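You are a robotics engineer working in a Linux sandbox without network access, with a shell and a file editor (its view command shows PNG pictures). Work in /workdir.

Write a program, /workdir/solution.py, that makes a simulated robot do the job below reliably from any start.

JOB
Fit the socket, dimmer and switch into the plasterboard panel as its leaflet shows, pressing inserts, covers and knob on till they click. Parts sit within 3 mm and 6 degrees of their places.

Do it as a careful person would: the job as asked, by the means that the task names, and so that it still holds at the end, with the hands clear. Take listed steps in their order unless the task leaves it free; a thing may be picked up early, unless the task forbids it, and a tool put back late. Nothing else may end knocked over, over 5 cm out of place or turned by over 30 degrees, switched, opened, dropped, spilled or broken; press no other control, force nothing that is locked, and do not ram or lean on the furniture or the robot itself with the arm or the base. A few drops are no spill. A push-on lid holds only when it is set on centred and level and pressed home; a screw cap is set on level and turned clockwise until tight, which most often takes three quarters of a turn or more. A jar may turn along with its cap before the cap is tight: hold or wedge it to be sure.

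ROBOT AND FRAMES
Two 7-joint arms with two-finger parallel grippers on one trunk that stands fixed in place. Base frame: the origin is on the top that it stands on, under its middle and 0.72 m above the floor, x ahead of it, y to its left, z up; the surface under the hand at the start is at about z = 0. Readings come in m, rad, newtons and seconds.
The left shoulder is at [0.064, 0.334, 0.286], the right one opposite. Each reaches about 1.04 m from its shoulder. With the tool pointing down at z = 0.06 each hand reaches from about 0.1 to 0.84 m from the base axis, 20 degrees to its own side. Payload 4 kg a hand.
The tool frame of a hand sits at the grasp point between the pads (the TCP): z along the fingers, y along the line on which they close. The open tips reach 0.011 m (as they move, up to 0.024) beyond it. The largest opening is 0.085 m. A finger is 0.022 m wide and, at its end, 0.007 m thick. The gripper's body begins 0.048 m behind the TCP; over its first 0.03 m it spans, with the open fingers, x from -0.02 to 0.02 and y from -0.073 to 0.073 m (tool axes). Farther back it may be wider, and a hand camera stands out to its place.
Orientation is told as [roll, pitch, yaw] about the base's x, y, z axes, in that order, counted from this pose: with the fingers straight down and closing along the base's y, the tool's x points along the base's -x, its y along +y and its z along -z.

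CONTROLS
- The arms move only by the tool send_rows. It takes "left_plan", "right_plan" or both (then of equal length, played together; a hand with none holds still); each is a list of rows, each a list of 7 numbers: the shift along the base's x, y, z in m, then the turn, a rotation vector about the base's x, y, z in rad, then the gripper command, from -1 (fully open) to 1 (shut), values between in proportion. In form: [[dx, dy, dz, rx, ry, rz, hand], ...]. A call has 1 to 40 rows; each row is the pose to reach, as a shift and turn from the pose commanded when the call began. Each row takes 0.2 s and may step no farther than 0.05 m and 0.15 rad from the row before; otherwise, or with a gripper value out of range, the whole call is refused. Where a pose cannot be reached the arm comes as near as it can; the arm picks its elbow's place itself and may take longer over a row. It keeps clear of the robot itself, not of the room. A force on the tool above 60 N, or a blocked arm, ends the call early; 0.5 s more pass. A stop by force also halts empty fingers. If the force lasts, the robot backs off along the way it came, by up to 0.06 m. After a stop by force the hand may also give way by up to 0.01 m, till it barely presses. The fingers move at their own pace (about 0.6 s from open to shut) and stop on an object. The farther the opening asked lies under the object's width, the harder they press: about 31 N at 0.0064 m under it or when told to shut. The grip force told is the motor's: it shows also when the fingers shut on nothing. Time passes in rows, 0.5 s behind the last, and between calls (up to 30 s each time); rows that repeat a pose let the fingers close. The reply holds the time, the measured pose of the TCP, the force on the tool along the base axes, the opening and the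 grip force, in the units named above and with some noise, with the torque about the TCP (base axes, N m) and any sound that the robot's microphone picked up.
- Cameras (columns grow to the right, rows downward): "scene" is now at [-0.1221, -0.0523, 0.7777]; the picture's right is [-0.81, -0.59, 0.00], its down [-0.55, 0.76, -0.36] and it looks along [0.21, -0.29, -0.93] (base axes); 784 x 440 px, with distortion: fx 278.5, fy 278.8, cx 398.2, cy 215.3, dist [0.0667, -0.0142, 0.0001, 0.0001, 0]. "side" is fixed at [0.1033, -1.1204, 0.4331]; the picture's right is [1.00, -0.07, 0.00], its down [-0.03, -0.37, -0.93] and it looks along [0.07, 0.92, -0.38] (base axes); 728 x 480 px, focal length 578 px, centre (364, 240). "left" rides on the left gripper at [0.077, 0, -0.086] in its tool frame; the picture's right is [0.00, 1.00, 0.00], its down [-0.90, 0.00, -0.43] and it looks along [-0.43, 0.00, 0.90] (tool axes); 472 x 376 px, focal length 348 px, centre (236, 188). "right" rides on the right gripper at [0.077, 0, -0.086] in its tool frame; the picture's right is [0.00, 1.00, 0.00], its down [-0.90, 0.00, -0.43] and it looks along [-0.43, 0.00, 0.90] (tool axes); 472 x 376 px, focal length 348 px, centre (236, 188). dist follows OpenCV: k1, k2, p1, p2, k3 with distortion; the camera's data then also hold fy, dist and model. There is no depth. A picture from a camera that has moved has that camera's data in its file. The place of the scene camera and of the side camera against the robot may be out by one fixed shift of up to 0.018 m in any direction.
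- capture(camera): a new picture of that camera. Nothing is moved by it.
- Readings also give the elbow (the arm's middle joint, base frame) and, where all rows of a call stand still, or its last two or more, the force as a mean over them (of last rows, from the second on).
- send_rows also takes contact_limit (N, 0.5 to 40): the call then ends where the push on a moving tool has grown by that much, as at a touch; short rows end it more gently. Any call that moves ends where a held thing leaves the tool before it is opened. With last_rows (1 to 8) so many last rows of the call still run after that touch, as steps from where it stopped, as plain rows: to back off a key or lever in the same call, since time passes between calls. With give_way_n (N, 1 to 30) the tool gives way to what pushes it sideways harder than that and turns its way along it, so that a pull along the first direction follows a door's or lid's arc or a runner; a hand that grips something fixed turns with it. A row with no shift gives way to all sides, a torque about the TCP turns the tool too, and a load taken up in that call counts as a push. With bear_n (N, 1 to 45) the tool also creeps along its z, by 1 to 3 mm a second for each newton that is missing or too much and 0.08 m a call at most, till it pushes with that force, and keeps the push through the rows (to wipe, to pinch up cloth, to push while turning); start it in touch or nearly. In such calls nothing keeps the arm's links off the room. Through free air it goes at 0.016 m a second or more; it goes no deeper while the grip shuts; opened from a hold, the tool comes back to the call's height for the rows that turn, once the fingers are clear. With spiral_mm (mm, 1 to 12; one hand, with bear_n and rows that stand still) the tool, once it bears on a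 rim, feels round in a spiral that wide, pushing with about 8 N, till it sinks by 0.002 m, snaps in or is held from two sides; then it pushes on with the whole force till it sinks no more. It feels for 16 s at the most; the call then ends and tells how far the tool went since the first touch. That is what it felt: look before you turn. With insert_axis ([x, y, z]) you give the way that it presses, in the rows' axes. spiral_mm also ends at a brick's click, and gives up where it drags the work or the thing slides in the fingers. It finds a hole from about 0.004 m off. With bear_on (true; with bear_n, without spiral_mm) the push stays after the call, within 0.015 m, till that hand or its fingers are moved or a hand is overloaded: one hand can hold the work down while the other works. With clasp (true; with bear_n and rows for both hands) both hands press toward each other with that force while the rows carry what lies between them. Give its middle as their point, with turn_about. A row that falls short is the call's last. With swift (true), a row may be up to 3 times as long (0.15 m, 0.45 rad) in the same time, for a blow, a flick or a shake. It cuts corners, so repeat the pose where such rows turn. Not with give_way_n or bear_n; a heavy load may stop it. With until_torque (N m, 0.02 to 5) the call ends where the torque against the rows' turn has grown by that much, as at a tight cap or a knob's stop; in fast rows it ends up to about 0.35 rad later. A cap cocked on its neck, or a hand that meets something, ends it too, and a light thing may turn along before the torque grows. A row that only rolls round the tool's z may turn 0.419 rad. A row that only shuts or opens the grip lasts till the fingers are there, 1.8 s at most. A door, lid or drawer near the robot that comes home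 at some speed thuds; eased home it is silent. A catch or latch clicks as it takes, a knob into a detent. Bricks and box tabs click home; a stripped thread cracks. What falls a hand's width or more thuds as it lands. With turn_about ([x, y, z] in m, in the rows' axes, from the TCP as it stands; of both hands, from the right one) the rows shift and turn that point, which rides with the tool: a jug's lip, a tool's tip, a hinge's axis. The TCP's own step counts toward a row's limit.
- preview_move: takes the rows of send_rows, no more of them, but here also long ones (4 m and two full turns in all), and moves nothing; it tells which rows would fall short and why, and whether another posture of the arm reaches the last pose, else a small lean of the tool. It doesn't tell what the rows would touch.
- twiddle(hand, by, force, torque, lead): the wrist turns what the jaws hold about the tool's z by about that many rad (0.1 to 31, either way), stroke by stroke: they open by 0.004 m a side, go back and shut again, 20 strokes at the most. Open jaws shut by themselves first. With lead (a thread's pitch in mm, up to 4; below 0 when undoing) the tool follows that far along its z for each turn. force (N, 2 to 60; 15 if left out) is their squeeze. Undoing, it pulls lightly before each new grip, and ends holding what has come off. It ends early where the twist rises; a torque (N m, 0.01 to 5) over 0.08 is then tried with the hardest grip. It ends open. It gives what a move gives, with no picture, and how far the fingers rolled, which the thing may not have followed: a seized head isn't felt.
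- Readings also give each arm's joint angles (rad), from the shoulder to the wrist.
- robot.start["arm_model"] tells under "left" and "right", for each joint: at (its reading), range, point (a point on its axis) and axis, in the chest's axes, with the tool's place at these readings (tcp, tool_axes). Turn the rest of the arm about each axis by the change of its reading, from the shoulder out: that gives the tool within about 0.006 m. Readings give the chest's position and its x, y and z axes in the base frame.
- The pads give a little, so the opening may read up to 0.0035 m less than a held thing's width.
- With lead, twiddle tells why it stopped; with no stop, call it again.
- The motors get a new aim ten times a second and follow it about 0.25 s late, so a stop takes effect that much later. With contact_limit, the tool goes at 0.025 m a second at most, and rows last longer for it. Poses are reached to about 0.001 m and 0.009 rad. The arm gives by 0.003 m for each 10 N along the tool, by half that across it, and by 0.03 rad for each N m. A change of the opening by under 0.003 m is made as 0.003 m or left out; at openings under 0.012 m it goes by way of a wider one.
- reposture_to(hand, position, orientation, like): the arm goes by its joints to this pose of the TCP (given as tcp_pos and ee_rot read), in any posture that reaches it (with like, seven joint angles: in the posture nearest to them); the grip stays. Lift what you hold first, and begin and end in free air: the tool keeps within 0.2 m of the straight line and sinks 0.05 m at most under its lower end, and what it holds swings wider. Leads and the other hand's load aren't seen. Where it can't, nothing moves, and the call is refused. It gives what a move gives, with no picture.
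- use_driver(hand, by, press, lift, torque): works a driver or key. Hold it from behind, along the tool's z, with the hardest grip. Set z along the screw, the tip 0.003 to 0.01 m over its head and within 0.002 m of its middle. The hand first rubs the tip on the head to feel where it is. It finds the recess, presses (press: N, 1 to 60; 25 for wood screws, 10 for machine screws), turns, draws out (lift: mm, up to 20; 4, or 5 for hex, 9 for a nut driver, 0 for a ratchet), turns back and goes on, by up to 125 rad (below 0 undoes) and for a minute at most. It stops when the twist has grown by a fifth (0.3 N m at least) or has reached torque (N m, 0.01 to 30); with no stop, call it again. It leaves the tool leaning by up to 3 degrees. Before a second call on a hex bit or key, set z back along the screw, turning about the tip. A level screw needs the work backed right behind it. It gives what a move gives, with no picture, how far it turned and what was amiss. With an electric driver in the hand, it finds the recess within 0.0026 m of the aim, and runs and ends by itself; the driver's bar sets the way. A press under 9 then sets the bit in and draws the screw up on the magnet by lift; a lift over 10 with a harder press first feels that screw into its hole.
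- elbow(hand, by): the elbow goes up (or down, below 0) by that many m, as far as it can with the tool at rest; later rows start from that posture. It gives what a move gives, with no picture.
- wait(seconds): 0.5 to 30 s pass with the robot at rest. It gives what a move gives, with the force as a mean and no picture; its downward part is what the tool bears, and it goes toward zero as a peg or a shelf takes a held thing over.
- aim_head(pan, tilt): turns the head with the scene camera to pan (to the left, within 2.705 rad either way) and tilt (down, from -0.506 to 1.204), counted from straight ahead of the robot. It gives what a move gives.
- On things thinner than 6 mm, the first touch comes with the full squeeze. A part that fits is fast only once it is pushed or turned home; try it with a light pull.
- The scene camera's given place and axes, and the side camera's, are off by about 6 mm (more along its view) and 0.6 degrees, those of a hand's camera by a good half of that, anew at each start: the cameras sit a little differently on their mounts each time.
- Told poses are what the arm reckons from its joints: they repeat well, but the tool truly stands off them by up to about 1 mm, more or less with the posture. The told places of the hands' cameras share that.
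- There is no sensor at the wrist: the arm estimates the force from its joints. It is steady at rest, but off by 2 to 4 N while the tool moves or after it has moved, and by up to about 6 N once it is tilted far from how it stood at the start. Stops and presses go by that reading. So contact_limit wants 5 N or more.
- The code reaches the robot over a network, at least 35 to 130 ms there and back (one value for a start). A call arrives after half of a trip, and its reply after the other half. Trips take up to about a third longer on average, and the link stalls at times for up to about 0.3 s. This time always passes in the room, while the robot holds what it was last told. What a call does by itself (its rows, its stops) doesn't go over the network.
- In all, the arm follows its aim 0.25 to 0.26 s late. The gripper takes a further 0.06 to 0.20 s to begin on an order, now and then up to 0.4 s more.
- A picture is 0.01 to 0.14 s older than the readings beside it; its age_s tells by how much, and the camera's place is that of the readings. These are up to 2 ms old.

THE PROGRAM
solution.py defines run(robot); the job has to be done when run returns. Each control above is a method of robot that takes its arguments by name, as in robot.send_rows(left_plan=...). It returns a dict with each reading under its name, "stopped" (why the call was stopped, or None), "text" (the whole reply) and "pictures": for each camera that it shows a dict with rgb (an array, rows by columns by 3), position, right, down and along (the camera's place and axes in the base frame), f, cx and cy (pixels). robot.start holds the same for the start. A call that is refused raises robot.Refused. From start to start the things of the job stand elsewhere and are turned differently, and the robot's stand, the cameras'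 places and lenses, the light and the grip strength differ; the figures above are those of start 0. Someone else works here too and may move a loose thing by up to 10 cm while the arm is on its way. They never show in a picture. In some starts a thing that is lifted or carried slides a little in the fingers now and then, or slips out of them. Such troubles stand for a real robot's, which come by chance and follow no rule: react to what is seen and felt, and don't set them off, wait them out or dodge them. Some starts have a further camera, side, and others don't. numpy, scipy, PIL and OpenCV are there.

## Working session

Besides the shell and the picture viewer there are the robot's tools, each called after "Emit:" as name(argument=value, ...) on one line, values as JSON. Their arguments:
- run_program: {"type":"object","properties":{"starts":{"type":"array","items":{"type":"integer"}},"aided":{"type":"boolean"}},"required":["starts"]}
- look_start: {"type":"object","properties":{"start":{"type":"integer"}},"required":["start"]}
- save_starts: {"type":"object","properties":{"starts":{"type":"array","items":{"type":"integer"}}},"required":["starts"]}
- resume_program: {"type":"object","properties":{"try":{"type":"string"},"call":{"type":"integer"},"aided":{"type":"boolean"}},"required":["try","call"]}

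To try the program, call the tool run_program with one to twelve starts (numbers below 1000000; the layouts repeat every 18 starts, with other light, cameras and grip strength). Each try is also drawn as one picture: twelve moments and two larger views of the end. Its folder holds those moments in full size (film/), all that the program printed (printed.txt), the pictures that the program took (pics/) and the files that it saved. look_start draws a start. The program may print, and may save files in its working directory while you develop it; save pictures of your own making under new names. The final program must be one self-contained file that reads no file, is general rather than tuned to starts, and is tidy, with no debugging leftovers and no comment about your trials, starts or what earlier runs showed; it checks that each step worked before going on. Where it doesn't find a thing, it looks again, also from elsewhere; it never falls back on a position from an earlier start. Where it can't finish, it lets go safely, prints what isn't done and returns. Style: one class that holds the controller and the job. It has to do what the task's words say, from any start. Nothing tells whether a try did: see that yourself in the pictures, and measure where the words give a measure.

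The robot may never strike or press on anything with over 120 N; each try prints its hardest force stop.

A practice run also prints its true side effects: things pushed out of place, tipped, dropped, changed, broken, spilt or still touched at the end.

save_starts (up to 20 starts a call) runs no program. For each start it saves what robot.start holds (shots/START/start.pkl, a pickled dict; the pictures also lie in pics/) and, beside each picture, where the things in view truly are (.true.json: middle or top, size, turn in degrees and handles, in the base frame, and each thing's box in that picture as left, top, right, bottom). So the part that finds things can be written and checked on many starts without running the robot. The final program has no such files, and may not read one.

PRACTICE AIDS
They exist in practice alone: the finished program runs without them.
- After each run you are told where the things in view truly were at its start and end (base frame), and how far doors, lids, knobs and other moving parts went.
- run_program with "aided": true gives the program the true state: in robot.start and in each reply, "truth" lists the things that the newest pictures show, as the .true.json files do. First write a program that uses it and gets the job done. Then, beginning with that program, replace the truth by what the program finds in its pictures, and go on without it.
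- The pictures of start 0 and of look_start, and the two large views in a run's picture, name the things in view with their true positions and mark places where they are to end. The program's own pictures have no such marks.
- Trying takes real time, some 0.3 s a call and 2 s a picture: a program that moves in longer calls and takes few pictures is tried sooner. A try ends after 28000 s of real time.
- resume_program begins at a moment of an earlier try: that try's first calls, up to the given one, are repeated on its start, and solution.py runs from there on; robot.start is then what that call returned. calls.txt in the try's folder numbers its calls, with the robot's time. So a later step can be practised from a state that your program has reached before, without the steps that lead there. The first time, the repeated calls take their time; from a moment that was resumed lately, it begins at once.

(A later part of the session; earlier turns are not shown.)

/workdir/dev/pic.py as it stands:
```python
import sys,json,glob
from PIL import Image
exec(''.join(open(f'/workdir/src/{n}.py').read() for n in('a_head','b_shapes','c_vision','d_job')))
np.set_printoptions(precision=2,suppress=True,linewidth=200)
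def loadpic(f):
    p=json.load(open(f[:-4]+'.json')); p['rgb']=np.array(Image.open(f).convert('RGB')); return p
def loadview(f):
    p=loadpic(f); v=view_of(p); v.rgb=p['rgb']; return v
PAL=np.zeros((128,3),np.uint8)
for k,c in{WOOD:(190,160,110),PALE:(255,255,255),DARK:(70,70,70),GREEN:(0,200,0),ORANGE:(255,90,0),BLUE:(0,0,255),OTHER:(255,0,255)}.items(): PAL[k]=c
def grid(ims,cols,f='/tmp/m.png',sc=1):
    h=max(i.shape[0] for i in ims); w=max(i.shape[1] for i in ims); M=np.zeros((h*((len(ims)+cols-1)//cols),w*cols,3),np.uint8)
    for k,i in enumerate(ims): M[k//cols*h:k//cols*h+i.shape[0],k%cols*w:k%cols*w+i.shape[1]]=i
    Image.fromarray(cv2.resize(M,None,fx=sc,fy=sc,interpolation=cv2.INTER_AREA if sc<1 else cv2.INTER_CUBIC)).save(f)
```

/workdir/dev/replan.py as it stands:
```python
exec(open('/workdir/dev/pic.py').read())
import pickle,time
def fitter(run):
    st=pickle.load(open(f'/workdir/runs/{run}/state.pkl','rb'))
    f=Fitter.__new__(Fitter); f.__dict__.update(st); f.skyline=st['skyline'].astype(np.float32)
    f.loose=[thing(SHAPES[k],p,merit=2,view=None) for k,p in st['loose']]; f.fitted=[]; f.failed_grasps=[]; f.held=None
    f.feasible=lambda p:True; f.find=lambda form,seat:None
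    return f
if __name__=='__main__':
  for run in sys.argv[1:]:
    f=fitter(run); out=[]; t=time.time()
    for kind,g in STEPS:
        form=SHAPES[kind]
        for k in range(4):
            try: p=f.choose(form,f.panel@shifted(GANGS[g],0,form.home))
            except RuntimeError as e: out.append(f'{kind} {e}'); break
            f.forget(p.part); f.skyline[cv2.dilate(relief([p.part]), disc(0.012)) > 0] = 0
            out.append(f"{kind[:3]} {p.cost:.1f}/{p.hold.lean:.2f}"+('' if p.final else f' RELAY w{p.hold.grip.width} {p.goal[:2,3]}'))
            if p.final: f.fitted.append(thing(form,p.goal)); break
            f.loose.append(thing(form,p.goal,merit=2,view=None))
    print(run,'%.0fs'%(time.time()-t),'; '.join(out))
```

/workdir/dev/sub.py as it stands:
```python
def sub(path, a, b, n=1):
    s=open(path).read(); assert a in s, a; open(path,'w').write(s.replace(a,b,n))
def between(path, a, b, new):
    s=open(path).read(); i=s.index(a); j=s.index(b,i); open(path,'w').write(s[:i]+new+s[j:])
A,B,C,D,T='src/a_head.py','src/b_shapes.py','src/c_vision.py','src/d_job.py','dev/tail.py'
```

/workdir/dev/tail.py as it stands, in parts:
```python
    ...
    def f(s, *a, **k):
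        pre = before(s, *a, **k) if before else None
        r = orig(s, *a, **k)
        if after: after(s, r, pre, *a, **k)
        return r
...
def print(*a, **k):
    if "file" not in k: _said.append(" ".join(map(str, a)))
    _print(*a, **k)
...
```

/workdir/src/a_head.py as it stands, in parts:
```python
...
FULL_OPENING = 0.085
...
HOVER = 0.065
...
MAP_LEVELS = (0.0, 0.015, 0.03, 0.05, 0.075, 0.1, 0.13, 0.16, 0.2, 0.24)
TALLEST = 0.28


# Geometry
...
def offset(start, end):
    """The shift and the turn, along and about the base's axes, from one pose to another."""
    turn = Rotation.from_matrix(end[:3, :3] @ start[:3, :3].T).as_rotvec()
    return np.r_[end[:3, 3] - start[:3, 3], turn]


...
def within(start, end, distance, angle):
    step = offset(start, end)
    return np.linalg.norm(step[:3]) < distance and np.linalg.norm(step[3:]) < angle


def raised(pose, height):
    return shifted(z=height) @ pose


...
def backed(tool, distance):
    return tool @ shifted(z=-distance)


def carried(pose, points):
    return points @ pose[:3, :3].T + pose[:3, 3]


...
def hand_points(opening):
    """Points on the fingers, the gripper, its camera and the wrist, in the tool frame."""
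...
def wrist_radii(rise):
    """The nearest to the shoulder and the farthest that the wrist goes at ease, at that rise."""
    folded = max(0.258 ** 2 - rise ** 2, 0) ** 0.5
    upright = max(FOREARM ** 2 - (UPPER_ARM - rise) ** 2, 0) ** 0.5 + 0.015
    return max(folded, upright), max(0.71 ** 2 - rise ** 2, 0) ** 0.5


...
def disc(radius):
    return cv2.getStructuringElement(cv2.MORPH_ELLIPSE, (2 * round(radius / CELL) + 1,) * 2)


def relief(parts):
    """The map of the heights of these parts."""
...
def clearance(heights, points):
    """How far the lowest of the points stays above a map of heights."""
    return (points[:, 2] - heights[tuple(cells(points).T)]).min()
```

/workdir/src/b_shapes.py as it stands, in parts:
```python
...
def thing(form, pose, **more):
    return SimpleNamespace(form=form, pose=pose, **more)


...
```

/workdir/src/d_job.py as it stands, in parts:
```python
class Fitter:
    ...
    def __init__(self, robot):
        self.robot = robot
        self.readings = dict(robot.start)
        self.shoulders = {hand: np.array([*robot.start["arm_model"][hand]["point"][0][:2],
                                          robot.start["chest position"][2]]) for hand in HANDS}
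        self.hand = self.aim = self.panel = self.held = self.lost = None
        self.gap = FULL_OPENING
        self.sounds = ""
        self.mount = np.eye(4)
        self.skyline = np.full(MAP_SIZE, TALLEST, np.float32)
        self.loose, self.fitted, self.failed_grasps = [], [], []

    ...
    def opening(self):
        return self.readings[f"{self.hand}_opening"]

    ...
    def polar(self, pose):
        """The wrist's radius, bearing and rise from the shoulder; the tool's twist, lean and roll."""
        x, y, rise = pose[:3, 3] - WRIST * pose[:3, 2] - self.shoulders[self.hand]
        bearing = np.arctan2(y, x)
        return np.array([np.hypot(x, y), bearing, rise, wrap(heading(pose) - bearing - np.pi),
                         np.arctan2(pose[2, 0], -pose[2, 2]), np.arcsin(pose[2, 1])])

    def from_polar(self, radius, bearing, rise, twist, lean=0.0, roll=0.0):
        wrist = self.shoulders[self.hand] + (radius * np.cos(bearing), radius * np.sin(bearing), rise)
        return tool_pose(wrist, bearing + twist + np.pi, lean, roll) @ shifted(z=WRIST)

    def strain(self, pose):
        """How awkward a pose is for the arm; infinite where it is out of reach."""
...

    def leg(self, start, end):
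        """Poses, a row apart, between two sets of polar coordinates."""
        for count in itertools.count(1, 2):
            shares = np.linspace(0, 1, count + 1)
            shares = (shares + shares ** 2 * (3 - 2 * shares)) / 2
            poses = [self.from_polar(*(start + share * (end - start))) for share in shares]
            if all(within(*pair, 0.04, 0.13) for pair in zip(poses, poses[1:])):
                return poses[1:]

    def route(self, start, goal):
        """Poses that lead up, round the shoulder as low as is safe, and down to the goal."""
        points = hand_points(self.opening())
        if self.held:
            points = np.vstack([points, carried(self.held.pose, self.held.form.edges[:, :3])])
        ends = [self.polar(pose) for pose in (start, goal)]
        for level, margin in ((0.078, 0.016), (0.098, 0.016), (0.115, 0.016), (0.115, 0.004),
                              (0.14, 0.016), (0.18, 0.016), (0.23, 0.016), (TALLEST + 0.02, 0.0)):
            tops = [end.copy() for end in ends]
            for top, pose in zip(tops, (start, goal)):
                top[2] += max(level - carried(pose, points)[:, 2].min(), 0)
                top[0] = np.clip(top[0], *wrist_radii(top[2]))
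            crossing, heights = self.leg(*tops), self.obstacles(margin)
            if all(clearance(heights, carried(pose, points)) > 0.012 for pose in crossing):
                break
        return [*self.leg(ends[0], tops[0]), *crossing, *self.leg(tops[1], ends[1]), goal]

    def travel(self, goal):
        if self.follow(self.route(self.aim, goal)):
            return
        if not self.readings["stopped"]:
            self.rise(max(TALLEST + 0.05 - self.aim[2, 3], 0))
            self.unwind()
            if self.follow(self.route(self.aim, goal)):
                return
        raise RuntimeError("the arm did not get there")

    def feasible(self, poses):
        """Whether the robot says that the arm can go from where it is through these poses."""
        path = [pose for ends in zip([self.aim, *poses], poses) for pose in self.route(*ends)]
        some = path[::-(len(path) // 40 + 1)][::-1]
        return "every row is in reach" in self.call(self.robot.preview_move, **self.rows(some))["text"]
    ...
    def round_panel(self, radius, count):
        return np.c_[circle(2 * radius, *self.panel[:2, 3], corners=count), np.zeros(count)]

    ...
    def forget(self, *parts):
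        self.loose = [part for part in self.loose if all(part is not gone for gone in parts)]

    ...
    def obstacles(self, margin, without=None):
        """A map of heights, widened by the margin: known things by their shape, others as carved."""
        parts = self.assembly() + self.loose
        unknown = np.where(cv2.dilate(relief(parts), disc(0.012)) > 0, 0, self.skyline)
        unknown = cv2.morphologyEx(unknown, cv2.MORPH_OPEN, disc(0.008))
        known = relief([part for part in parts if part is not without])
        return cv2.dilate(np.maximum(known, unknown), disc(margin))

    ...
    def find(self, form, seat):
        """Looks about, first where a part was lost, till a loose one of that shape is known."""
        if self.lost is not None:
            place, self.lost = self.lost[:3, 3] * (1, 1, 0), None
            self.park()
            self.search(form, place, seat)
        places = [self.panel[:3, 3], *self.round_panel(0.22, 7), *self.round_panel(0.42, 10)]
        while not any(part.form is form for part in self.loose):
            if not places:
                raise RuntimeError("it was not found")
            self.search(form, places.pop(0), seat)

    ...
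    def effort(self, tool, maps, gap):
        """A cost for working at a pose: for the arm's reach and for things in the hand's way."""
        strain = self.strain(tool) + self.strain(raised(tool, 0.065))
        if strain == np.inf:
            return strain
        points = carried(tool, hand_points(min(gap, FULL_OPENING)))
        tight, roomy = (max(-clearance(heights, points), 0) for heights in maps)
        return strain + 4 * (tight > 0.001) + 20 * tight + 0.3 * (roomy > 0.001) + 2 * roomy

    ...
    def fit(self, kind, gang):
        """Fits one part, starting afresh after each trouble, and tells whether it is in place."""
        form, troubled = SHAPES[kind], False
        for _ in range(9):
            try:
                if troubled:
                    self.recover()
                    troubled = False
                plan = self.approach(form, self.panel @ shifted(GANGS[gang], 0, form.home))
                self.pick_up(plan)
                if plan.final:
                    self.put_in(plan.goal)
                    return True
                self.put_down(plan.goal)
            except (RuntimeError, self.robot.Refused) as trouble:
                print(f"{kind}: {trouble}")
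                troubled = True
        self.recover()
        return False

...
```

View /workdir/runs/029_start14/film.png

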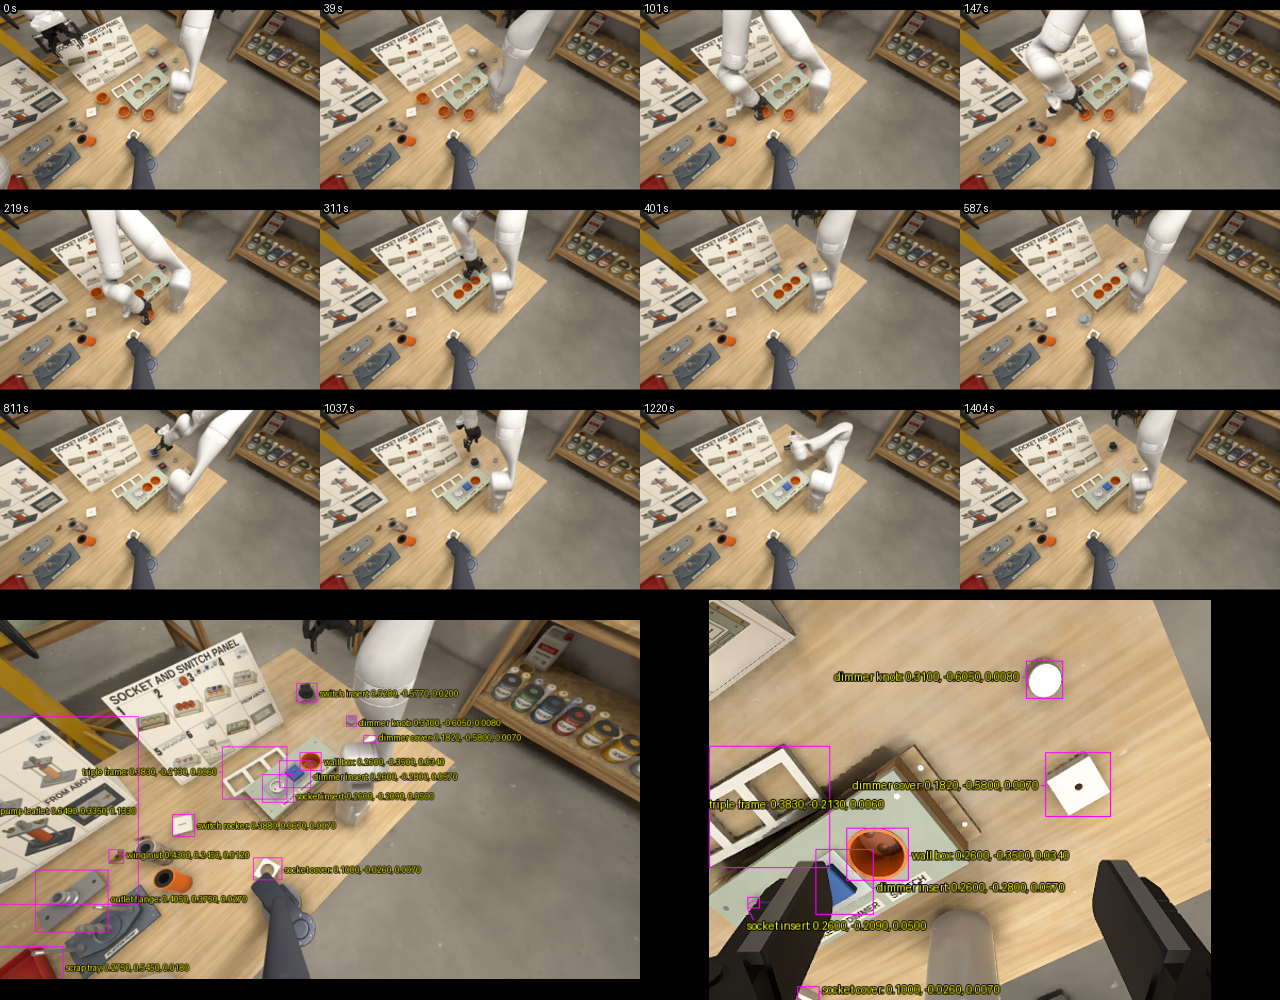

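```bash
cd /workdir && grep "DROP" runs/029_start9/log.txt; for r in runs/021_* runs/024_*; do echo -n "$(basename $r): "; awk '/== start/{n=0} /held .*top/{ if(!n){printf "%s ", $NF; n=1}}' $r/log.txt; echo; done
```

```text
  DROP wall box [ 247.9 -100.2   88.4] 64.7 tilt 0.70
  DROP socket insert [ 543.4 -456.2  278.9] 71.0 tilt 0.60
021_start4: 0.16 0.17 0.17 0.25 0.14 0.14 0.13 0.14 0.14 0.14 0.14 
021_start5: 0.16 0.17 0.17 0.14 0.14 0.14 0.13 0.14 
021_start6: 0.16 0.17 0.17 0.14 0.14 0.14 0.13 0.14 0.14 0.14 0.14 
021_start7: 0.16 0.17 0.17 0.14 0.14 0.14 0.13 0.14 0.14 0.14 0.14 
021_start8: 0.16 0.17 0.23 0.14 0.14 0.14 0.13 0.14 0.14 0.14 0.14 
021_start9: 0.16 0.17 0.17 0.32 0.14 0.14 0.13 0.14 0.14 0.14 0.14 
024_start10: 0.13 0.13 0.13 0.25 0.14 0.13 0.12 0.26 0.13 0.26 0.13 
024_start11: 0.13 0.13 0.13 0.14 0.13 0.13 0.12 0.11 0.13 0.12 0.26 
024_start12: 0.13 0.13 0.13 0.25 0.13 0.13 0.12 0.12 0.13 0.14 0.13 
024_start13: 0.13 0.13 0.13 0.25 0.13 0.13 0.12 0.11 0.13 0.12 0.13 
024_start14: 0.13 0.13 0.19 0.32 
024_start15: 0.13 0.13 0.13 0.14 0.13 0.13 0.12 0.11 0.13 0.12 0.13 
024_start16: 0.13 0.13 0.13 0.25 0.13 0.13 0.12 0.11 0.13 0.13 0.13 
024_start17: 0.13 0.13 0.13 0.13 0.13 0.13 0.12 0.11 0.13 0.13 0.13 
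```

```bash
cd /workdir && python - <<'E'
exec(open('dev/sub.py').read())
between(D,"    def leg(","    def travel(",'''    def leg(self, start, end):
        """Poses, a row apart, between two sets of polar coordinates."""
        count = 1
        while True:
            shares = np.linspace(0, 1, count + 1)
            shares = (shares + shares ** 2 * (3 - 2 * shares)) / 2
            poses = [self.from_polar(*(start + share * (end - start))) for share in shares]
            steps = np.reshape([offset(*pair) for pair in zip(poses, poses[1:])], (-1, 2, 3))
            excess = (np.linalg.norm(steps, axis=2) / (0.04, 0.13)).max()
            if excess < 1:
                return poses[1:]
            count = int(count * excess) + 1

    def crossings(self, start, end):
        """Paths between two sets of polar coordinates: the direct one, then detours."""
        yield self.leg(start, end)
        rise = max(start[2], end[2])
        for radius in (min(start[0], end[0]), 0.33):
            for bearing, attitude in itertools.product((start[1], end[1]), (start[3:], end[3:])):
                corner = np.array([np.clip(radius, *wrist_radii(rise)), bearing, rise, *attitude])
                yield self.leg(start, corner) + self.leg(corner, end)

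    def route(self, start, goal):
        """Poses that lead up, round the shoulder as low as is safe, and down to the goal."""
        points = hand_points(self.opening())
        if self.held:
            points = np.vstack([points, carried(self.held.pose, self.held.form.edges[:, :3])])
        ends = [self.polar(pose) for pose in (start, goal)]
        tight, roomy = self.obstacles(0.004), self.obstacles(0.016)

        def clear(pose):
            near = any(within(pose, self.from_polar(*top), 0.04, 0.4) for top in tops)
            return clearance(tight if near else roomy, carried(pose, points)) > 0.012

        for level in CARRY_LEVELS:
            tops = [end.copy() for end in ends]
            for top, pose in zip(tops, (start, goal)):
                top[2] += max(level - carried(pose, points)[:, 2].min(), 0)
                top[0] = np.clip(top[0], *wrist_radii(top[2]))
            crossing = next((path for path in self.crossings(*tops) if all(map(clear, path))), None)
            if crossing:
                break
        return [*self.leg(ends[0], tops[0]), *(crossing or self.leg(*tops)), *self.leg(tops[1], ends[1]), goal]

''')
sub(A,"TALLEST = 0.28\n","TALLEST = 0.28\nCARRY_LEVELS = (0.078, 0.098, 0.115, 0.145, 0.18, 0.23, TALLEST + 0.02)\n")
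sub(D,"strain = self.strain(tool) + self.strain(raised(tool, 0.065))","strain = self.strain(tool) + max(self.strain(raised(tool, HOVER)), self.strain(backed(tool, HOVER)))")
sub(D,'''            self.gap = FULL_OPENING
            self.travel(hover)
''','''            self.gap = FULL_OPENING
            self.failed_grasps.append(plan.part.pose @ plan.hold.grasp)
            self.travel(hover)
            self.failed_grasps.pop()
''')
sub(D,'''        places = [self.panel[:3, 3], *self.round_panel(0.22, 7), *self.round_panel(0.42, 10)]
''','''        places = [self.panel[:3, 3], *self.round_panel(0.22, 7), *self.round_panel(0.42, 10),
                  *self.round_panel(0.12, 5), *self.round_panel(0.32, 9)]
''')
sub(D,'raise RuntimeError("it was not found")','raise LookupError("a part was not found")')
sub(D,'''        except (RuntimeError, self.robot.Refused) as trouble:
            print(trouble)''','''        except (RuntimeError, LookupError, self.robot.Refused) as trouble:
            print(trouble)''')
sub('dev/replan.py','''            f.forget(p.part); f.skyline[cv2.dilate(relief([p.part]), disc(0.012)) > 0] = 0
            out.append(f"{kind[:3]} {p.cost:.1f}/{p.hold.lean:.2f}"+('' if p.final else f' RELAY w{p.hold.grip.width} {p.goal[:2,3]}'))''','''            f.forget(p.part); f.skyline[cv2.dilate(relief([p.part]), disc(0.012)) > 0] = 0
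            f.readings={f.hand+'_opening':p.hold.grip.width}; f.held=thing(form,np.linalg.inv(p.hold.grasp))
            r=f.route(raised(p.part.pose@p.hold.grasp,0.03),raised(p.goal@p.hold.grasp,form.entry+0.018 if p.final else 0.03)); top=max((q@f.held.pose)[2,3] for q in r); f.held=None
            out.append(f"{kind[:3]} {p.cost:.1f}"+(f"^{top:.2f}" if top>0.125 else '')+('' if p.final else ' R'))''')
E
R=$(ls -d runs/019_start0 runs/020_start{1,2,3} runs/021_* runs/024_* | xargs -n1 basename); echo $R | timeout 560 xargs -n9 -P2 python dev/replan.py | sort -t t -k3 -n
```

```text
019_start0 5s wal 0.1; wal 0.3; wal 1.8 R; wal 0.3; soc 0.1; dim 0.7; swi 0.6; fra 0.6; soc 1.6 R; soc 0.1; dim 0.3; swi 0.2; kno 2.0 R; kno 0.2
020_start1 3s wal 0.1; wal 0.3; wal 1.5 R; wal 0.3; soc 0.1; dim 0.4; swi 0.2; fra 0.6; soc 0.1; dim 0.2; swi 0.7; kno 0.2
020_start2 2s wal 0.1; wal 0.2; wal 0.3; soc 0.1; dim 0.3; swi 0.6; fra 1.4; soc 0.8; dim 0.2; swi 0.2; kno 0.4
020_start3 3s wal 0.1; wal 0.2; wal 0.3; soc 0.2; dim 6.5; swi 0.9^0.20; fra 0.7; soc 1.9 R; soc 0.1; dim 0.2^0.23; swi 2.0 R; swi 0.2; kno 0.3
021_start4 2s wal 0.1; wal 0.2; wal 0.3; soc 0.1; dim 0.3; swi 0.2; fra 2.4 R; fra 0.6; soc 0.1; dim 0.3; swi 0.7; kno 1.5
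021_start5 5s wal 0.1; wal 0.2; wal 1.6 R; wal 0.3; soc 0.1; dim 0.5; swi 1.8 R; swi 0.2; fra 2.6 R; fra 0.6; soc 1.9 R; soc 0.1; dim 0.3; swi 0.2; kno 0.2
021_start6 2s wal 0.1; wal 0.2; wal 0.3; soc 0.1; dim 0.3; swi 0.5; fra 0.6; soc 0.4; dim 0.6; swi 0.7; kno 0.2
021_start7 4s wal 0.1; wal 0.2; wal 0.5; soc 0.1; dim 1.5 R; dim 0.2; swi 1.3 R; swi 0.2; fra 1.0; soc 0.1; dim 0.2; swi 0.7; kno 2.0 R; kno 0.2
021_start8 2s wal 0.1; wal 0.3; wal 1.2; soc 0.1; dim 2.0 R; dim 0.2; swi 0.2; fra 7.4^0.23; soc 1.1; dim 0.3; swi 0.2; kno 0.2
021_start9 4s wal 0.1; wal 0.2; wal 0.4; soc 0.1; dim 0.3; swi 1.3 R; swi 0.2; fra 1.3; soc 0.6; dim 0.2; swi 0.2; kno 10.5^0.30
024_start10 4s wal 0.1; wal 0.4; wal 1.3; soc 0.1; dim 1.7 R; dim 0.2; swi 1.4 R; swi 0.2; fra 3.5 R; fra 0.9; soc 2.3 R; soc 0.5; dim 2.9 R; dim 0.8; swi 0.6; kno 0.2
024_start11 2s wal 0.1; wal 0.2; wal 0.3; soc 0.1; dim 0.7; swi 0.2; fra 2.0 R; fra 0.6; soc 2.8 R; soc 0.1; dim 0.2; swi 0.7; kno 0.2
024_start12 2s wal 0.1; wal 0.2; wal 0.3; soc 0.1; dim 0.6; swi 0.2; fra 2.9 R; fra 1.2; soc 2.8 R; soc 0.1; dim 0.2; swi 0.2; kno 0.7
024_start13 3s wal 0.1; wal 0.2; wal 0.3; soc 0.1; dim 2.1 R; dim 0.2; swi 0.2; fra 2.3 R; fra 0.5; soc 1.6 R; soc 0.1; dim 0.3; swi 0.7; kno 0.5
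024_start14 3s wal 0.1; wal 0.3; wal 0.4; soc 0.1; dim 1.7 R; dim 0.2; swi 0.6; fra 2.0 R; fra 0.6; soc 0.9; dim 0.2; swi 0.2; kno 0.2
024_start15 2s wal 0.1; wal 0.2; wal 0.3; soc 0.1; dim 0.5; swi 0.2; fra 2.0 R; fra 0.6; soc 0.1; dim 0.2; swi 0.2; kno 0.3
024_start16 2s wal 0.1; wal 0.2; wal 0.3; soc 0.1; dim 0.3; swi 0.2; fra 2.0 R; fra 0.6; soc 0.1; dim 0.2; swi 0.7; kno 0.2
024_start17 3s wal 0.0; wal 0.0; wal 0.1^0.18; soc 0.2; dim 0.3; swi 0.0; fra 1.8^0.18 R; fra 0.0; soc 0.0; dim 1.7 R; dim 0.0; swi 0.6; kno 0.1
```

```bash
cd /workdir && ls && wc -l src/*.py && cat dev/build.sh && cat src/a_head.py src/b_shapes.py
```

```text
dev
pics
runs
shots
solution.py
src
start0
tab.py
tab2.py
  231 src/a_head.py
  158 src/b_shapes.py
  290 src/c_vision.py
  730 src/d_job.py
 1409 total
#!/bin/bash
cd /workdir
cat src/a_head.py src/b_shapes.py src/c_vision.py src/d_job.py > solution.py
[ "$1" = final ] || cat dev/tail.py >> solution.py
python -c "import ast;ast.parse(open('solution.py').read())" && wc -l solution.py
"""Fits a socket, a dimmer and a switch into a plasterboard panel.

The order is the leaflet's: wall boxes, inserts, frame, covers, knob.  Things are
found by their colours and then measured by fitting their edges in the pictures.
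Lengths are in metres, and poses are 4 x 4 matrices in the base frame.
"""
import functools
import itertools
from types import SimpleNamespace

import cv2
import numpy as np
from scipy.optimize import least_squares
from scipy.spatial.transform import Rotation

HANDS = ("left", "right")
WOOD, PALE, DARK, GREEN, ORANGE, BLUE, OTHER, BARE = 1, 2, 4, 8, 16, 32, 64, 128
GREY = PALE | DARK
ANY = 127

BOARD_TOP = 0.056
PITCH = 0.071
FULL_OPENING = 0.085
WRIST, FOREARM, UPPER_ARM = 0.3096, 0.314, 0.421
CAMERA = np.array([0.077, 0.0, -0.086])
DOWN = np.diag([-1.0, 1.0, -1.0, 1.0])
LEANS = (0.0, *(side * lean for lean in (0.07, 0.14, 0.21, 0.28, 0.35, 0.48, 0.6) for side in (-1, 1)))
STEEP_LEANS = np.arange(-12, 13) * 0.115
HOVER = 0.065
PARKED = (-0.6, 0.1, 0.0, 1.7, 0.0, 1.35, 0.0)

# How far a part may be off, along and about three axes, when its edges are fitted.
FIRM = (0.0015, 0.0005, 0.001, 0.005, 0.02, 0.01)
SLID = (0.006, 0.001, 0.006, 0.02, 0.15, 0.03)
SPUN = (0.001, 0.0005, 0.001, 0.005, 0.01, 0.05)

CELL = 0.004
MAP_CORNER = np.array([-0.4, -1.1])
MAP_SIZE = (350, 550)
MAP_LEVELS = (0.0, 0.015, 0.03, 0.05, 0.075, 0.1, 0.13, 0.16, 0.2, 0.24)
TALLEST = 0.28
CARRY_LEVELS = (0.078, 0.098, 0.115, 0.145, 0.18, 0.23, TALLEST + 0.02)


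# Geometry

def wrap(angle, period=2 * np.pi):
    return (angle + period / 2) % period - period / 2


def shifted(x=0.0, y=0.0, z=0.0, yaw=0.0):
    cos, sin = np.cos(yaw), np.sin(yaw)
    return np.array([[cos, -sin, 0, x], [sin, cos, 0, y], [0, 0, 1, z], [0, 0, 0, 1]])


def nudge(step):
    """The pose made of a shift (first three numbers) and a rotation vector."""
    pose = shifted(*step[:3])
    pose[:3, :3] = Rotation.from_rotvec(step[3:]).as_matrix()
    return pose


def offset(start, end):
    """The shift and the turn, along and about the base's axes, from one pose to another."""
    turn = Rotation.from_matrix(end[:3, :3] @ start[:3, :3].T).as_rotvec()
    return np.r_[end[:3, 3] - start[:3, 3], turn]


def moved(pose, step):
    result = nudge(step) @ pose
    result[:3, 3] = pose[:3, 3] + step[:3]
    return result


def within(start, end, distance, angle):
    step = offset(start, end)
    return np.linalg.norm(step[:3]) < distance and np.linalg.norm(step[3:]) < angle


def raised(pose, height):
    return shifted(z=height) @ pose


def tool_pose(point, yaw, lean, roll=0.0):
    """The tool pointing down, but for a lean about the line on which the fingers close."""
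    return shifted(*point, yaw) @ nudge([0, 0, 0, roll, 0, 0]) @ nudge([0, 0, 0, 0, lean, 0]) @ DOWN


def backed(tool, distance):
    return tool @ shifted(z=-distance)


def carried(pose, points):
    return points @ pose[:3, :3].T + pose[:3, 3]


def heading(pose):
    return np.arctan2(-pose[0, 1], pose[1, 1])


def circle(diameter, x=0.0, y=0.0, corners=24):
    angles = np.arange(corners) * 2 * np.pi / corners
    return np.c_[np.cos(angles), np.sin(angles)] * diameter / 2 + (x, y)


def rectangle(length, width=None, x=0.0, y=0.0):
    half = np.array([length, width or length]) / 2
    return np.array([[-1, -1], [1, -1], [1, 1], [-1, 1]]) * half + (x, y)


def rim(outline, z, spacing=0.003):
    """Points along an outline at a height, each followed by its tangent."""
    rows = []
    for start, end in zip(outline, np.roll(outline, -1, axis=0)):
        length = np.linalg.norm(end - start)
        count = max(1, round(length / spacing))
        for share in (np.arange(count) + 0.5) / count:
            rows.append([*(start + share * (end - start)), z, *((end - start) / length), 0])
    return np.array(rows)


def dots(outline, z, spacing=0.012):
    return rim(outline, z, spacing)[:, :3]


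def ring(diameter, z, count=8, x=0.0):
    return np.c_[circle(diameter, x, corners=count), np.full(count, z)]


def lattice(steps, heights):
    return np.array(list(itertools.product(steps, steps, heights)))


def corners(solid):
    outline, bottom, top = solid
    return np.array([[*corner, z] for corner in outline for z in (bottom, top)])


def hidden(points, eye, pose, solid):
    """Which of the points a convex prism hides from the eye."""
    outline, bottom, top = solid
    sides = np.roll(outline, -1, axis=0) - outline
    normals = np.c_[sides[:, 1], -sides[:, 0]] / np.linalg.norm(sides, axis=1, keepdims=True)
    limits = np.r_[(normals * outline).sum(axis=1), top, -bottom] - 0.0004
    normals = np.r_[np.c_[normals, np.zeros(len(normals))], [[0, 0, 1], [0, 0, -1]]]
    back = np.linalg.inv(pose)
    start = carried(back, points) @ normals.T - limits
    rate = carried(back, eye) @ normals.T - limits - start
    crossing = -start / np.where(np.abs(rate) < 1e-9, 1e-9, rate)
    enters = np.where(rate < 0, crossing, 0).max(axis=1)
    return enters < np.where(rate < 0, 1, crossing).min(axis=1)


def fingertip(opening):
    """How far the fingertips reach beyond the TCP."""
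    return np.sqrt(0.0571 ** 2 - (opening / 2 - 0.0049) ** 2) - 0.0325


def finger_solids(opening):
    """The pads and knuckles, in the tool frame."""
    tip = fingertip(opening)
    pieces = ((0.022, 0.008, 0.0, 0.019), (0.022, 0.014, 0.019, 0.038),
              (0.038, 0.033, 0.038, 0.07))
    return [(rectangle(wide, thick, y=side * (opening + thick) / 2), tip - far, tip - near)
            for wide, thick, near, far in pieces for side in (-1, 1)]


@functools.lru_cache(None)
def hand_points(opening):
    """Points on the fingers, the gripper, its camera and the wrist, in the tool frame."""
    solids = [*finger_solids(opening), (rectangle(0.04, max(opening + 0.062, 0.125)), -0.1, -0.048),
              (rectangle(0.1, 0.09, x=-0.01), -0.16, -0.075), (rectangle(0.04, x=0.08), -0.12, -0.078),
              (rectangle(0.09, x=0.045), -0.17, -0.13), (circle(0.1, corners=12), -0.25, -0.2),
              (circle(0.14, corners=12), -0.35, -0.3)]
    return np.vstack([dots(outline, z, 0.008) for outline, *ends in solids for z in ends])


def wrist_radii(rise):
    """The nearest to the shoulder and the farthest that the wrist goes at ease, at that rise."""
    folded = max(0.258 ** 2 - rise ** 2, 0) ** 0.5
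    upright = max(FOREARM ** 2 - (UPPER_ARM - rise) ** 2, 0) ** 0.5 + 0.015
    return max(folded, upright), max(0.71 ** 2 - rise ** 2, 0) ** 0.5


def holds(grips, leans=LEANS):
    """Each grip at each lean, with its grasp: the tool's pose in the thing's frame."""
    result = []
    for grip, lean in itertools.product(grips, leans):
        tips = tool_pose((0, 0, 0.011 * abs(np.sin(lean))), grip.turn, lean)
        grasp = grip.frame @ backed(tips, fingertip(grip.width))
        result.append(SimpleNamespace(grip=grip, lean=lean, grasp=grasp))
    return result


def resting(form, pose):
    """The pose, raised or lowered till the thing lies on the bench."""
    return raised(pose, -min(carried(pose, corners(solid))[:, 2].min() for solid in form.solids))


def standing(pose):
    """Whether a thing at that pose stands on its feet on the bench."""
    return pose[2, 2] > 0.998 and pose[2, 3] < 0.003


def middle_of(form, pose):
    return pose @ shifted(z=form.height / 2)


def cells(points):
    return np.rint((points[..., :2] - MAP_CORNER) / CELL).astype(int).clip(0, np.array(MAP_SIZE) - 1)


def disc(radius):
    return cv2.getStructuringElement(cv2.MORPH_ELLIPSE, (2 * round(radius / CELL) + 1,) * 2)


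def relief(parts):
    """The map of the heights of these parts."""
    prisms = [carried(part.pose, corners(solid)) for part in parts for solid in part.form.solids]
    heights = np.zeros(MAP_SIZE, np.float32)
    for prism in sorted(prisms, key=lambda prism: prism[:, 2].max()):
        outline = cv2.convexHull(np.int32(cells(prism)[:, ::-1]))
        cv2.fillConvexPoly(heights, outline, float(prism[:, 2].max()))
    return heights


def clearance(heights, points):
    """How far the lowest of the points stays above a map of heights."""
    return (points[:, 2] - heights[tuple(cells(points).T)]).min()


# The things of the job.  Each has its origin in the middle of its underside and its x along
# the panel.
#   solids   convex prisms (outline, bottom, top)
#   edges    what a fit follows
#   under    more edges, for when it has fallen over
#   lying    its tilt when it lies on its side
#   spots    (points, colours, least share of them); the first hold however it is turned
#   period   the turn after which its outline is the same, 0 if it is round
#   marks    edges that tell its turn where its outline does not, and the turns to try
#   grips    the ways in which the jaws can hold it
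#   fronts   grips by which it is set on its feet, if they are not these
#   backs    grips from its underside
#   regrips  grips so high up that it can go all the way home in the jaws
#   repeat   the turn after which it fits its place again, 0 if any turn will do
#   home     its height on the panel; entry, mouth and inside are the heights above that at
#            which it may first touch, at which it has to be in line, and below which it is in
#   floor    the height of what lies under the fingertips there
#   guide    the part that it is lined up with, if not the whole panel
#   clicks   whether it clicks home
#   spins    whether it can turn in the fingers on its way in
#   play     how far it may end turned

def shape(solids, edges, spots, period, **handling):
    defaults = {"under": np.empty((0, 6)), "marks": None, "fronts": handling.get("grips"), "regrips": (), "lying": np.pi / 2, "repeat": period,
                "guide": None, "clicks": True, "spins": False, "play": 0.06}
    return SimpleNamespace(solids=solids, edges=np.vstack(edges), spots=spots, period=period,
                           height=max(top for *_, top in solids), **{**defaults, **handling})


def grips(width, height, turns, places=((0, 0),), seats=True, side=np.eye(4)):
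    """Grips by the jaws' gap, the fingertips' place and their turn; not all suit the panel."""
    return [SimpleNamespace(width=width, frame=shifted(*place, height) @ side, turn=turn, seats=seats)
            for place in places for turn in turns]


def thing(form, pose, **more):
    return SimpleNamespace(form=form, pose=pose, **more)


def insert(boss, top, details, spots, period, turns, extra=(), **handling):
    body, plate = rectangle(0.04), rectangle(0.070)
    return shape(
        [(rectangle(0.036), 0, 0.002), (body, 0.002, 0.02), (circle(0.054), 0.02, 0.028), (plate, 0.028, 0.0289), (boss, 0.0289, top), *extra],
        [rim(plate, 0.0289), rim(boss, top), rim(boss, 0.0293, 0.006), *details],
        [*spots, (dots(rectangle(0.063), 0.029), GREY, 0.7),
         (dots(rectangle(0.077), 0.029), ANY - GREY, 0.5),
         (dots(rectangle(0.09), 0.015), WOOD, 0.3)],
        period, grips=grips(0.044, 0.0305, turns), fronts=grips(0.07, 0.016, SQUARE),
        backs=grips(0.07, 0.037, SQUARE, side=DOWN), lying=1.04,
        under=np.vstack([rim(body, 0.002), rim(rectangle(0.036), 0)]),
        home=0.0297, entry=0.028, mouth=0.028, inside=0.025,
        floor=BOARD_TOP, play=0.019, **handling)


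def cover(detail, spots, period, **handling):
    face = rectangle(0.0549)
    return shape(
        [(face, 0, 0.014)], [rim(face, 0.014), rim(face, 0, 0.009), detail],
        [(ring(0.046, 0.014), PALE, 0.8), *spots, (dots(rectangle(0.049), 0.014), PALE, 0.8),
         (dots(rectangle(0.061), 0.014), ANY - PALE, 0.5),
         (dots(rectangle(0.075), 0.007), WOOD, 0.3)],
        period, grips=grips(0.055, 0.006, SQUARE), regrips=grips(0.055, 0.0103, SQUARE),
        backs=grips(0.055, 0.011, SQUARE, side=DOWN),
        under=np.vstack([rim(face, 0, 0.005), rim(rectangle(0.045), 0)]),
        home=0.059, mouth=0.009, inside=0.006, floor=0.068, guide="frame", **handling)


SQUARE = np.arange(4) * np.pi / 2
ROUND = np.arange(16) * np.pi / 8
GANGS = (-PITCH, 0.0, PITCH)
BOARD = rectangle(0.300, 0.140)
LABEL_Y = -0.0562
PIN_HOLES = np.vstack([rim(circle(0.005, x, corners=12), 0.03) for x in (-0.0095, 0.0095)])
KNOCK_OUTS = np.vstack([rim(circle(0.016, *middle, corners=16), 0.004)
                        for middle in rectangle(0.029)])
SWITCH_STRIPE = rim(rectangle(0.0304, 0.0122), 0.0405, 0.002)
ROCKER_STRIPE = rim(rectangle(0.021, 0.0038), 0.0143, 0.0015)

PANEL = shape(
    [(BOARD, 0, BOARD_TOP), (rectangle(0.34, 0.14), 0, 0.012)],
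    [rim(BOARD, BOARD_TOP, 0.005), *(rim(circle(0.068, x), BOARD_TOP) for x in GANGS),
     *(rim(rectangle(0.060, 0.0153, x, LABEL_Y), BOARD_TOP, 0.004) for x in GANGS)],
    [(ring(0.12, BOARD_TOP, 16), GREEN, 0.25),
     (np.vstack([ring(0.056, BOARD_TOP, x=x) for x in GANGS]), ANY - GREEN, 0.7),
     (dots(rectangle(0.284, 0.084, y=0.001), BOARD_TOP, 0.03), GREEN, 0.7),
     (dots(rectangle(0.28, 0.01, y=-LABEL_Y), BOARD_TOP, 0.04), GREEN, 0.7),
     (dots(rectangle(0.19, 0.008, y=LABEL_Y), BOARD_TOP, 0.02), ANY - GREEN, 0.4),
     (dots(rectangle(0.32, 0.16), BOARD_TOP, 0.04), ANY - GREEN, 0.7)], 2 * np.pi)

PLAIN_BOARD = SimpleNamespace(solids=[(rectangle(0.294, 0.134), BOARD_TOP, BOARD_TOP)])
HOLES_AND_LABELS = SimpleNamespace(solids=[
    (outline, BOARD_TOP, BOARD_TOP) for x in GANGS
    for outline in (circle(0.072, x), rectangle(0.064, 0.019, x, LABEL_Y))])

SHAPES = {
    "wall box": shape(
        [(circle(0.0675), 0, 0.046), (circle(0.0705), 0.046, 0.047)],
        [rim(circle(0.0707, corners=48), 0.047), rim(circle(0.0619, corners=48), 0.047),
         rim(circle(0.068), 0.003, 0.009)],
        [(ring(0.05, 0.047, 12), ORANGE, 0.45), (ring(0.03, 0.047), ORANGE | OTHER, 0.7),
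         (ring(0.065, 0.047, 16), ORANGE | OTHER, 0.7), (ring(0.061, 0.003, 16), ORANGE | OTHER, 0.7),
         (ring(0.082, 0.047, 16), ANY - ORANGE - OTHER, 0.35), (ring(0.1, 0.024, 16), WOOD, 0.3)],
        0, marks=(KNOCK_OUTS, np.arange(30) * np.pi / 60), grips=grips(0.067, 0.035, ROUND),
        backs=grips(0.067, 0.022, ROUND, side=DOWN), under=rim(circle(0.0675, corners=48), 0.003),
        repeat=np.pi / 2, home=0.0103, entry=0.046, mouth=0.046, inside=0.043, floor=BOARD_TOP, clicks=False),
    "socket insert": insert(
        circle(0.0443, corners=32), 0.0401, [rim(circle(0.0382, corners=32), 0.0401)],
        [(np.vstack([ring(0.041, 0.04), ring(0.008, 0.04)]), GREY, 0.75)],
        np.pi, ROUND, marks=(PIN_HOLES, SQUARE[:2]), spins=True),
    "dimmer insert": insert(
        rectangle(0.0441), 0.0383, [], [(ring(0.032, 0.038), BLUE, 0.7)],
        np.pi / 2, SQUARE, [(circle(0.006, corners=8), 0.038, 0.055)]),
    "switch insert": insert(
        rectangle(0.0441), 0.0384, [SWITCH_STRIPE],
        [(ring(0.005, 0.04, 4), ORANGE, 0.7), (dots(rectangle(0.024, 0.005), 0.04), ORANGE, 0.7),
         (dots(rectangle(0.036, 0.026), 0.04), GREY, 0.7)],
        np.pi, SQUARE, marks=(SWITCH_STRIPE, SQUARE[:2])),
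    "frame": shape(
        [*((rectangle(0.223, 0.0122, y=y), 0, 0.012) for y in (-0.0344, 0.0344)),
         *((rectangle(0.0122, 0.081, x=x), 0, 0.012) for x in (-0.1054, 0.1054)),
         *((rectangle(0.0144, 0.081, x=x), 0, 0.012) for x in (-PITCH / 2, PITCH / 2))],
        [rim(rectangle(0.223, 0.081), 0.0119, 0.004),
         *(rim(rectangle(0.0566, x=x), 0.0119, 0.004) for x in GANGS)],
        [(ring(0.075, 0.012, 12), PALE, 0.5),
         (np.vstack([ring(0.04, 0.012, x=x) for x in GANGS]), ANY - PALE, 0.6),
         *((dots(rectangle(0.069, x=x), 0.012, 0.015), PALE, 0.72) for x in GANGS),
         (dots(rectangle(0.232, 0.09), 0.012, 0.03), ANY - PALE, 0.6)],
        np.pi, grips=[*grips(0.081, 0.003, SQUARE[::2], [(x, 0) for x in (0, -0.02, 0.02, -0.036, 0.036)]),
                      *grips(0.0122, 0.003, SQUARE[::2], [(0, -0.0344), (0, 0.0344)], seats=False)],
        backs=(),
        home=BOARD_TOP, entry=0.03, mouth=0.0027, inside=0.0007, floor=BOARD_TOP, clicks=False),
    "socket cover": cover(
        rim(circle(0.0384, corners=32), 0.0139), [(ring(0.026, 0.014), ANY - PALE, 0.7)],
        np.pi / 2, entry=0.012),
    "dimmer cover": cover(
        rim(circle(0.0088, corners=16), 0.014),
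        [(ring(0.017, 0.014, 12), PALE, 0.9), (ring(0.003, 0.014, 4), ANY - PALE - ORANGE, 0.5)],
        np.pi / 2, entry=0.026),
    "switch rocker": cover(
        ROCKER_STRIPE,
        [(dots(rectangle(0.02, 0.014), 0.014, 0.02)[::2], PALE, 0.9),
         (dots(rectangle(0.018, 0.0005), 0.014, 0.005), ORANGE | WOOD | OTHER, 0.6)],
        np.pi, marks=(ROCKER_STRIPE, SQUARE[:2]), entry=0.012),
    "knob": shape(
        [(circle(0.035), 0, 0.015), (circle(0.0333), 0.015, 0.0158)],
        [rim(circle(0.0336, corners=48), 0.0158), rim(circle(0.0351), 0)],
        [(np.vstack([ring(0.012, 0.016), ring(0.028, 0.016)]), GREY, 0.85),
         (ring(0.04, 0.016, 16), ANY - PALE, 0.7), (ring(0.056, 0.008, 16), WOOD, 0.5)],
        0, grips=grips(0.035, 0.005, ROUND), backs=grips(0.035, 0.012, ROUND, side=DOWN),
        home=0.0737, entry=0.011,
        mouth=0.011, inside=0.008, floor=0.073),
}

STEPS = (("wall box", 0), ("wall box", 1), ("wall box", 2),
         ("socket insert", 0), ("dimmer insert", 1), ("switch insert", 2), ("frame", 1),
         ("socket cover", 0), ("dimmer cover", 1), ("switch rocker", 2), ("knob", 1))
```

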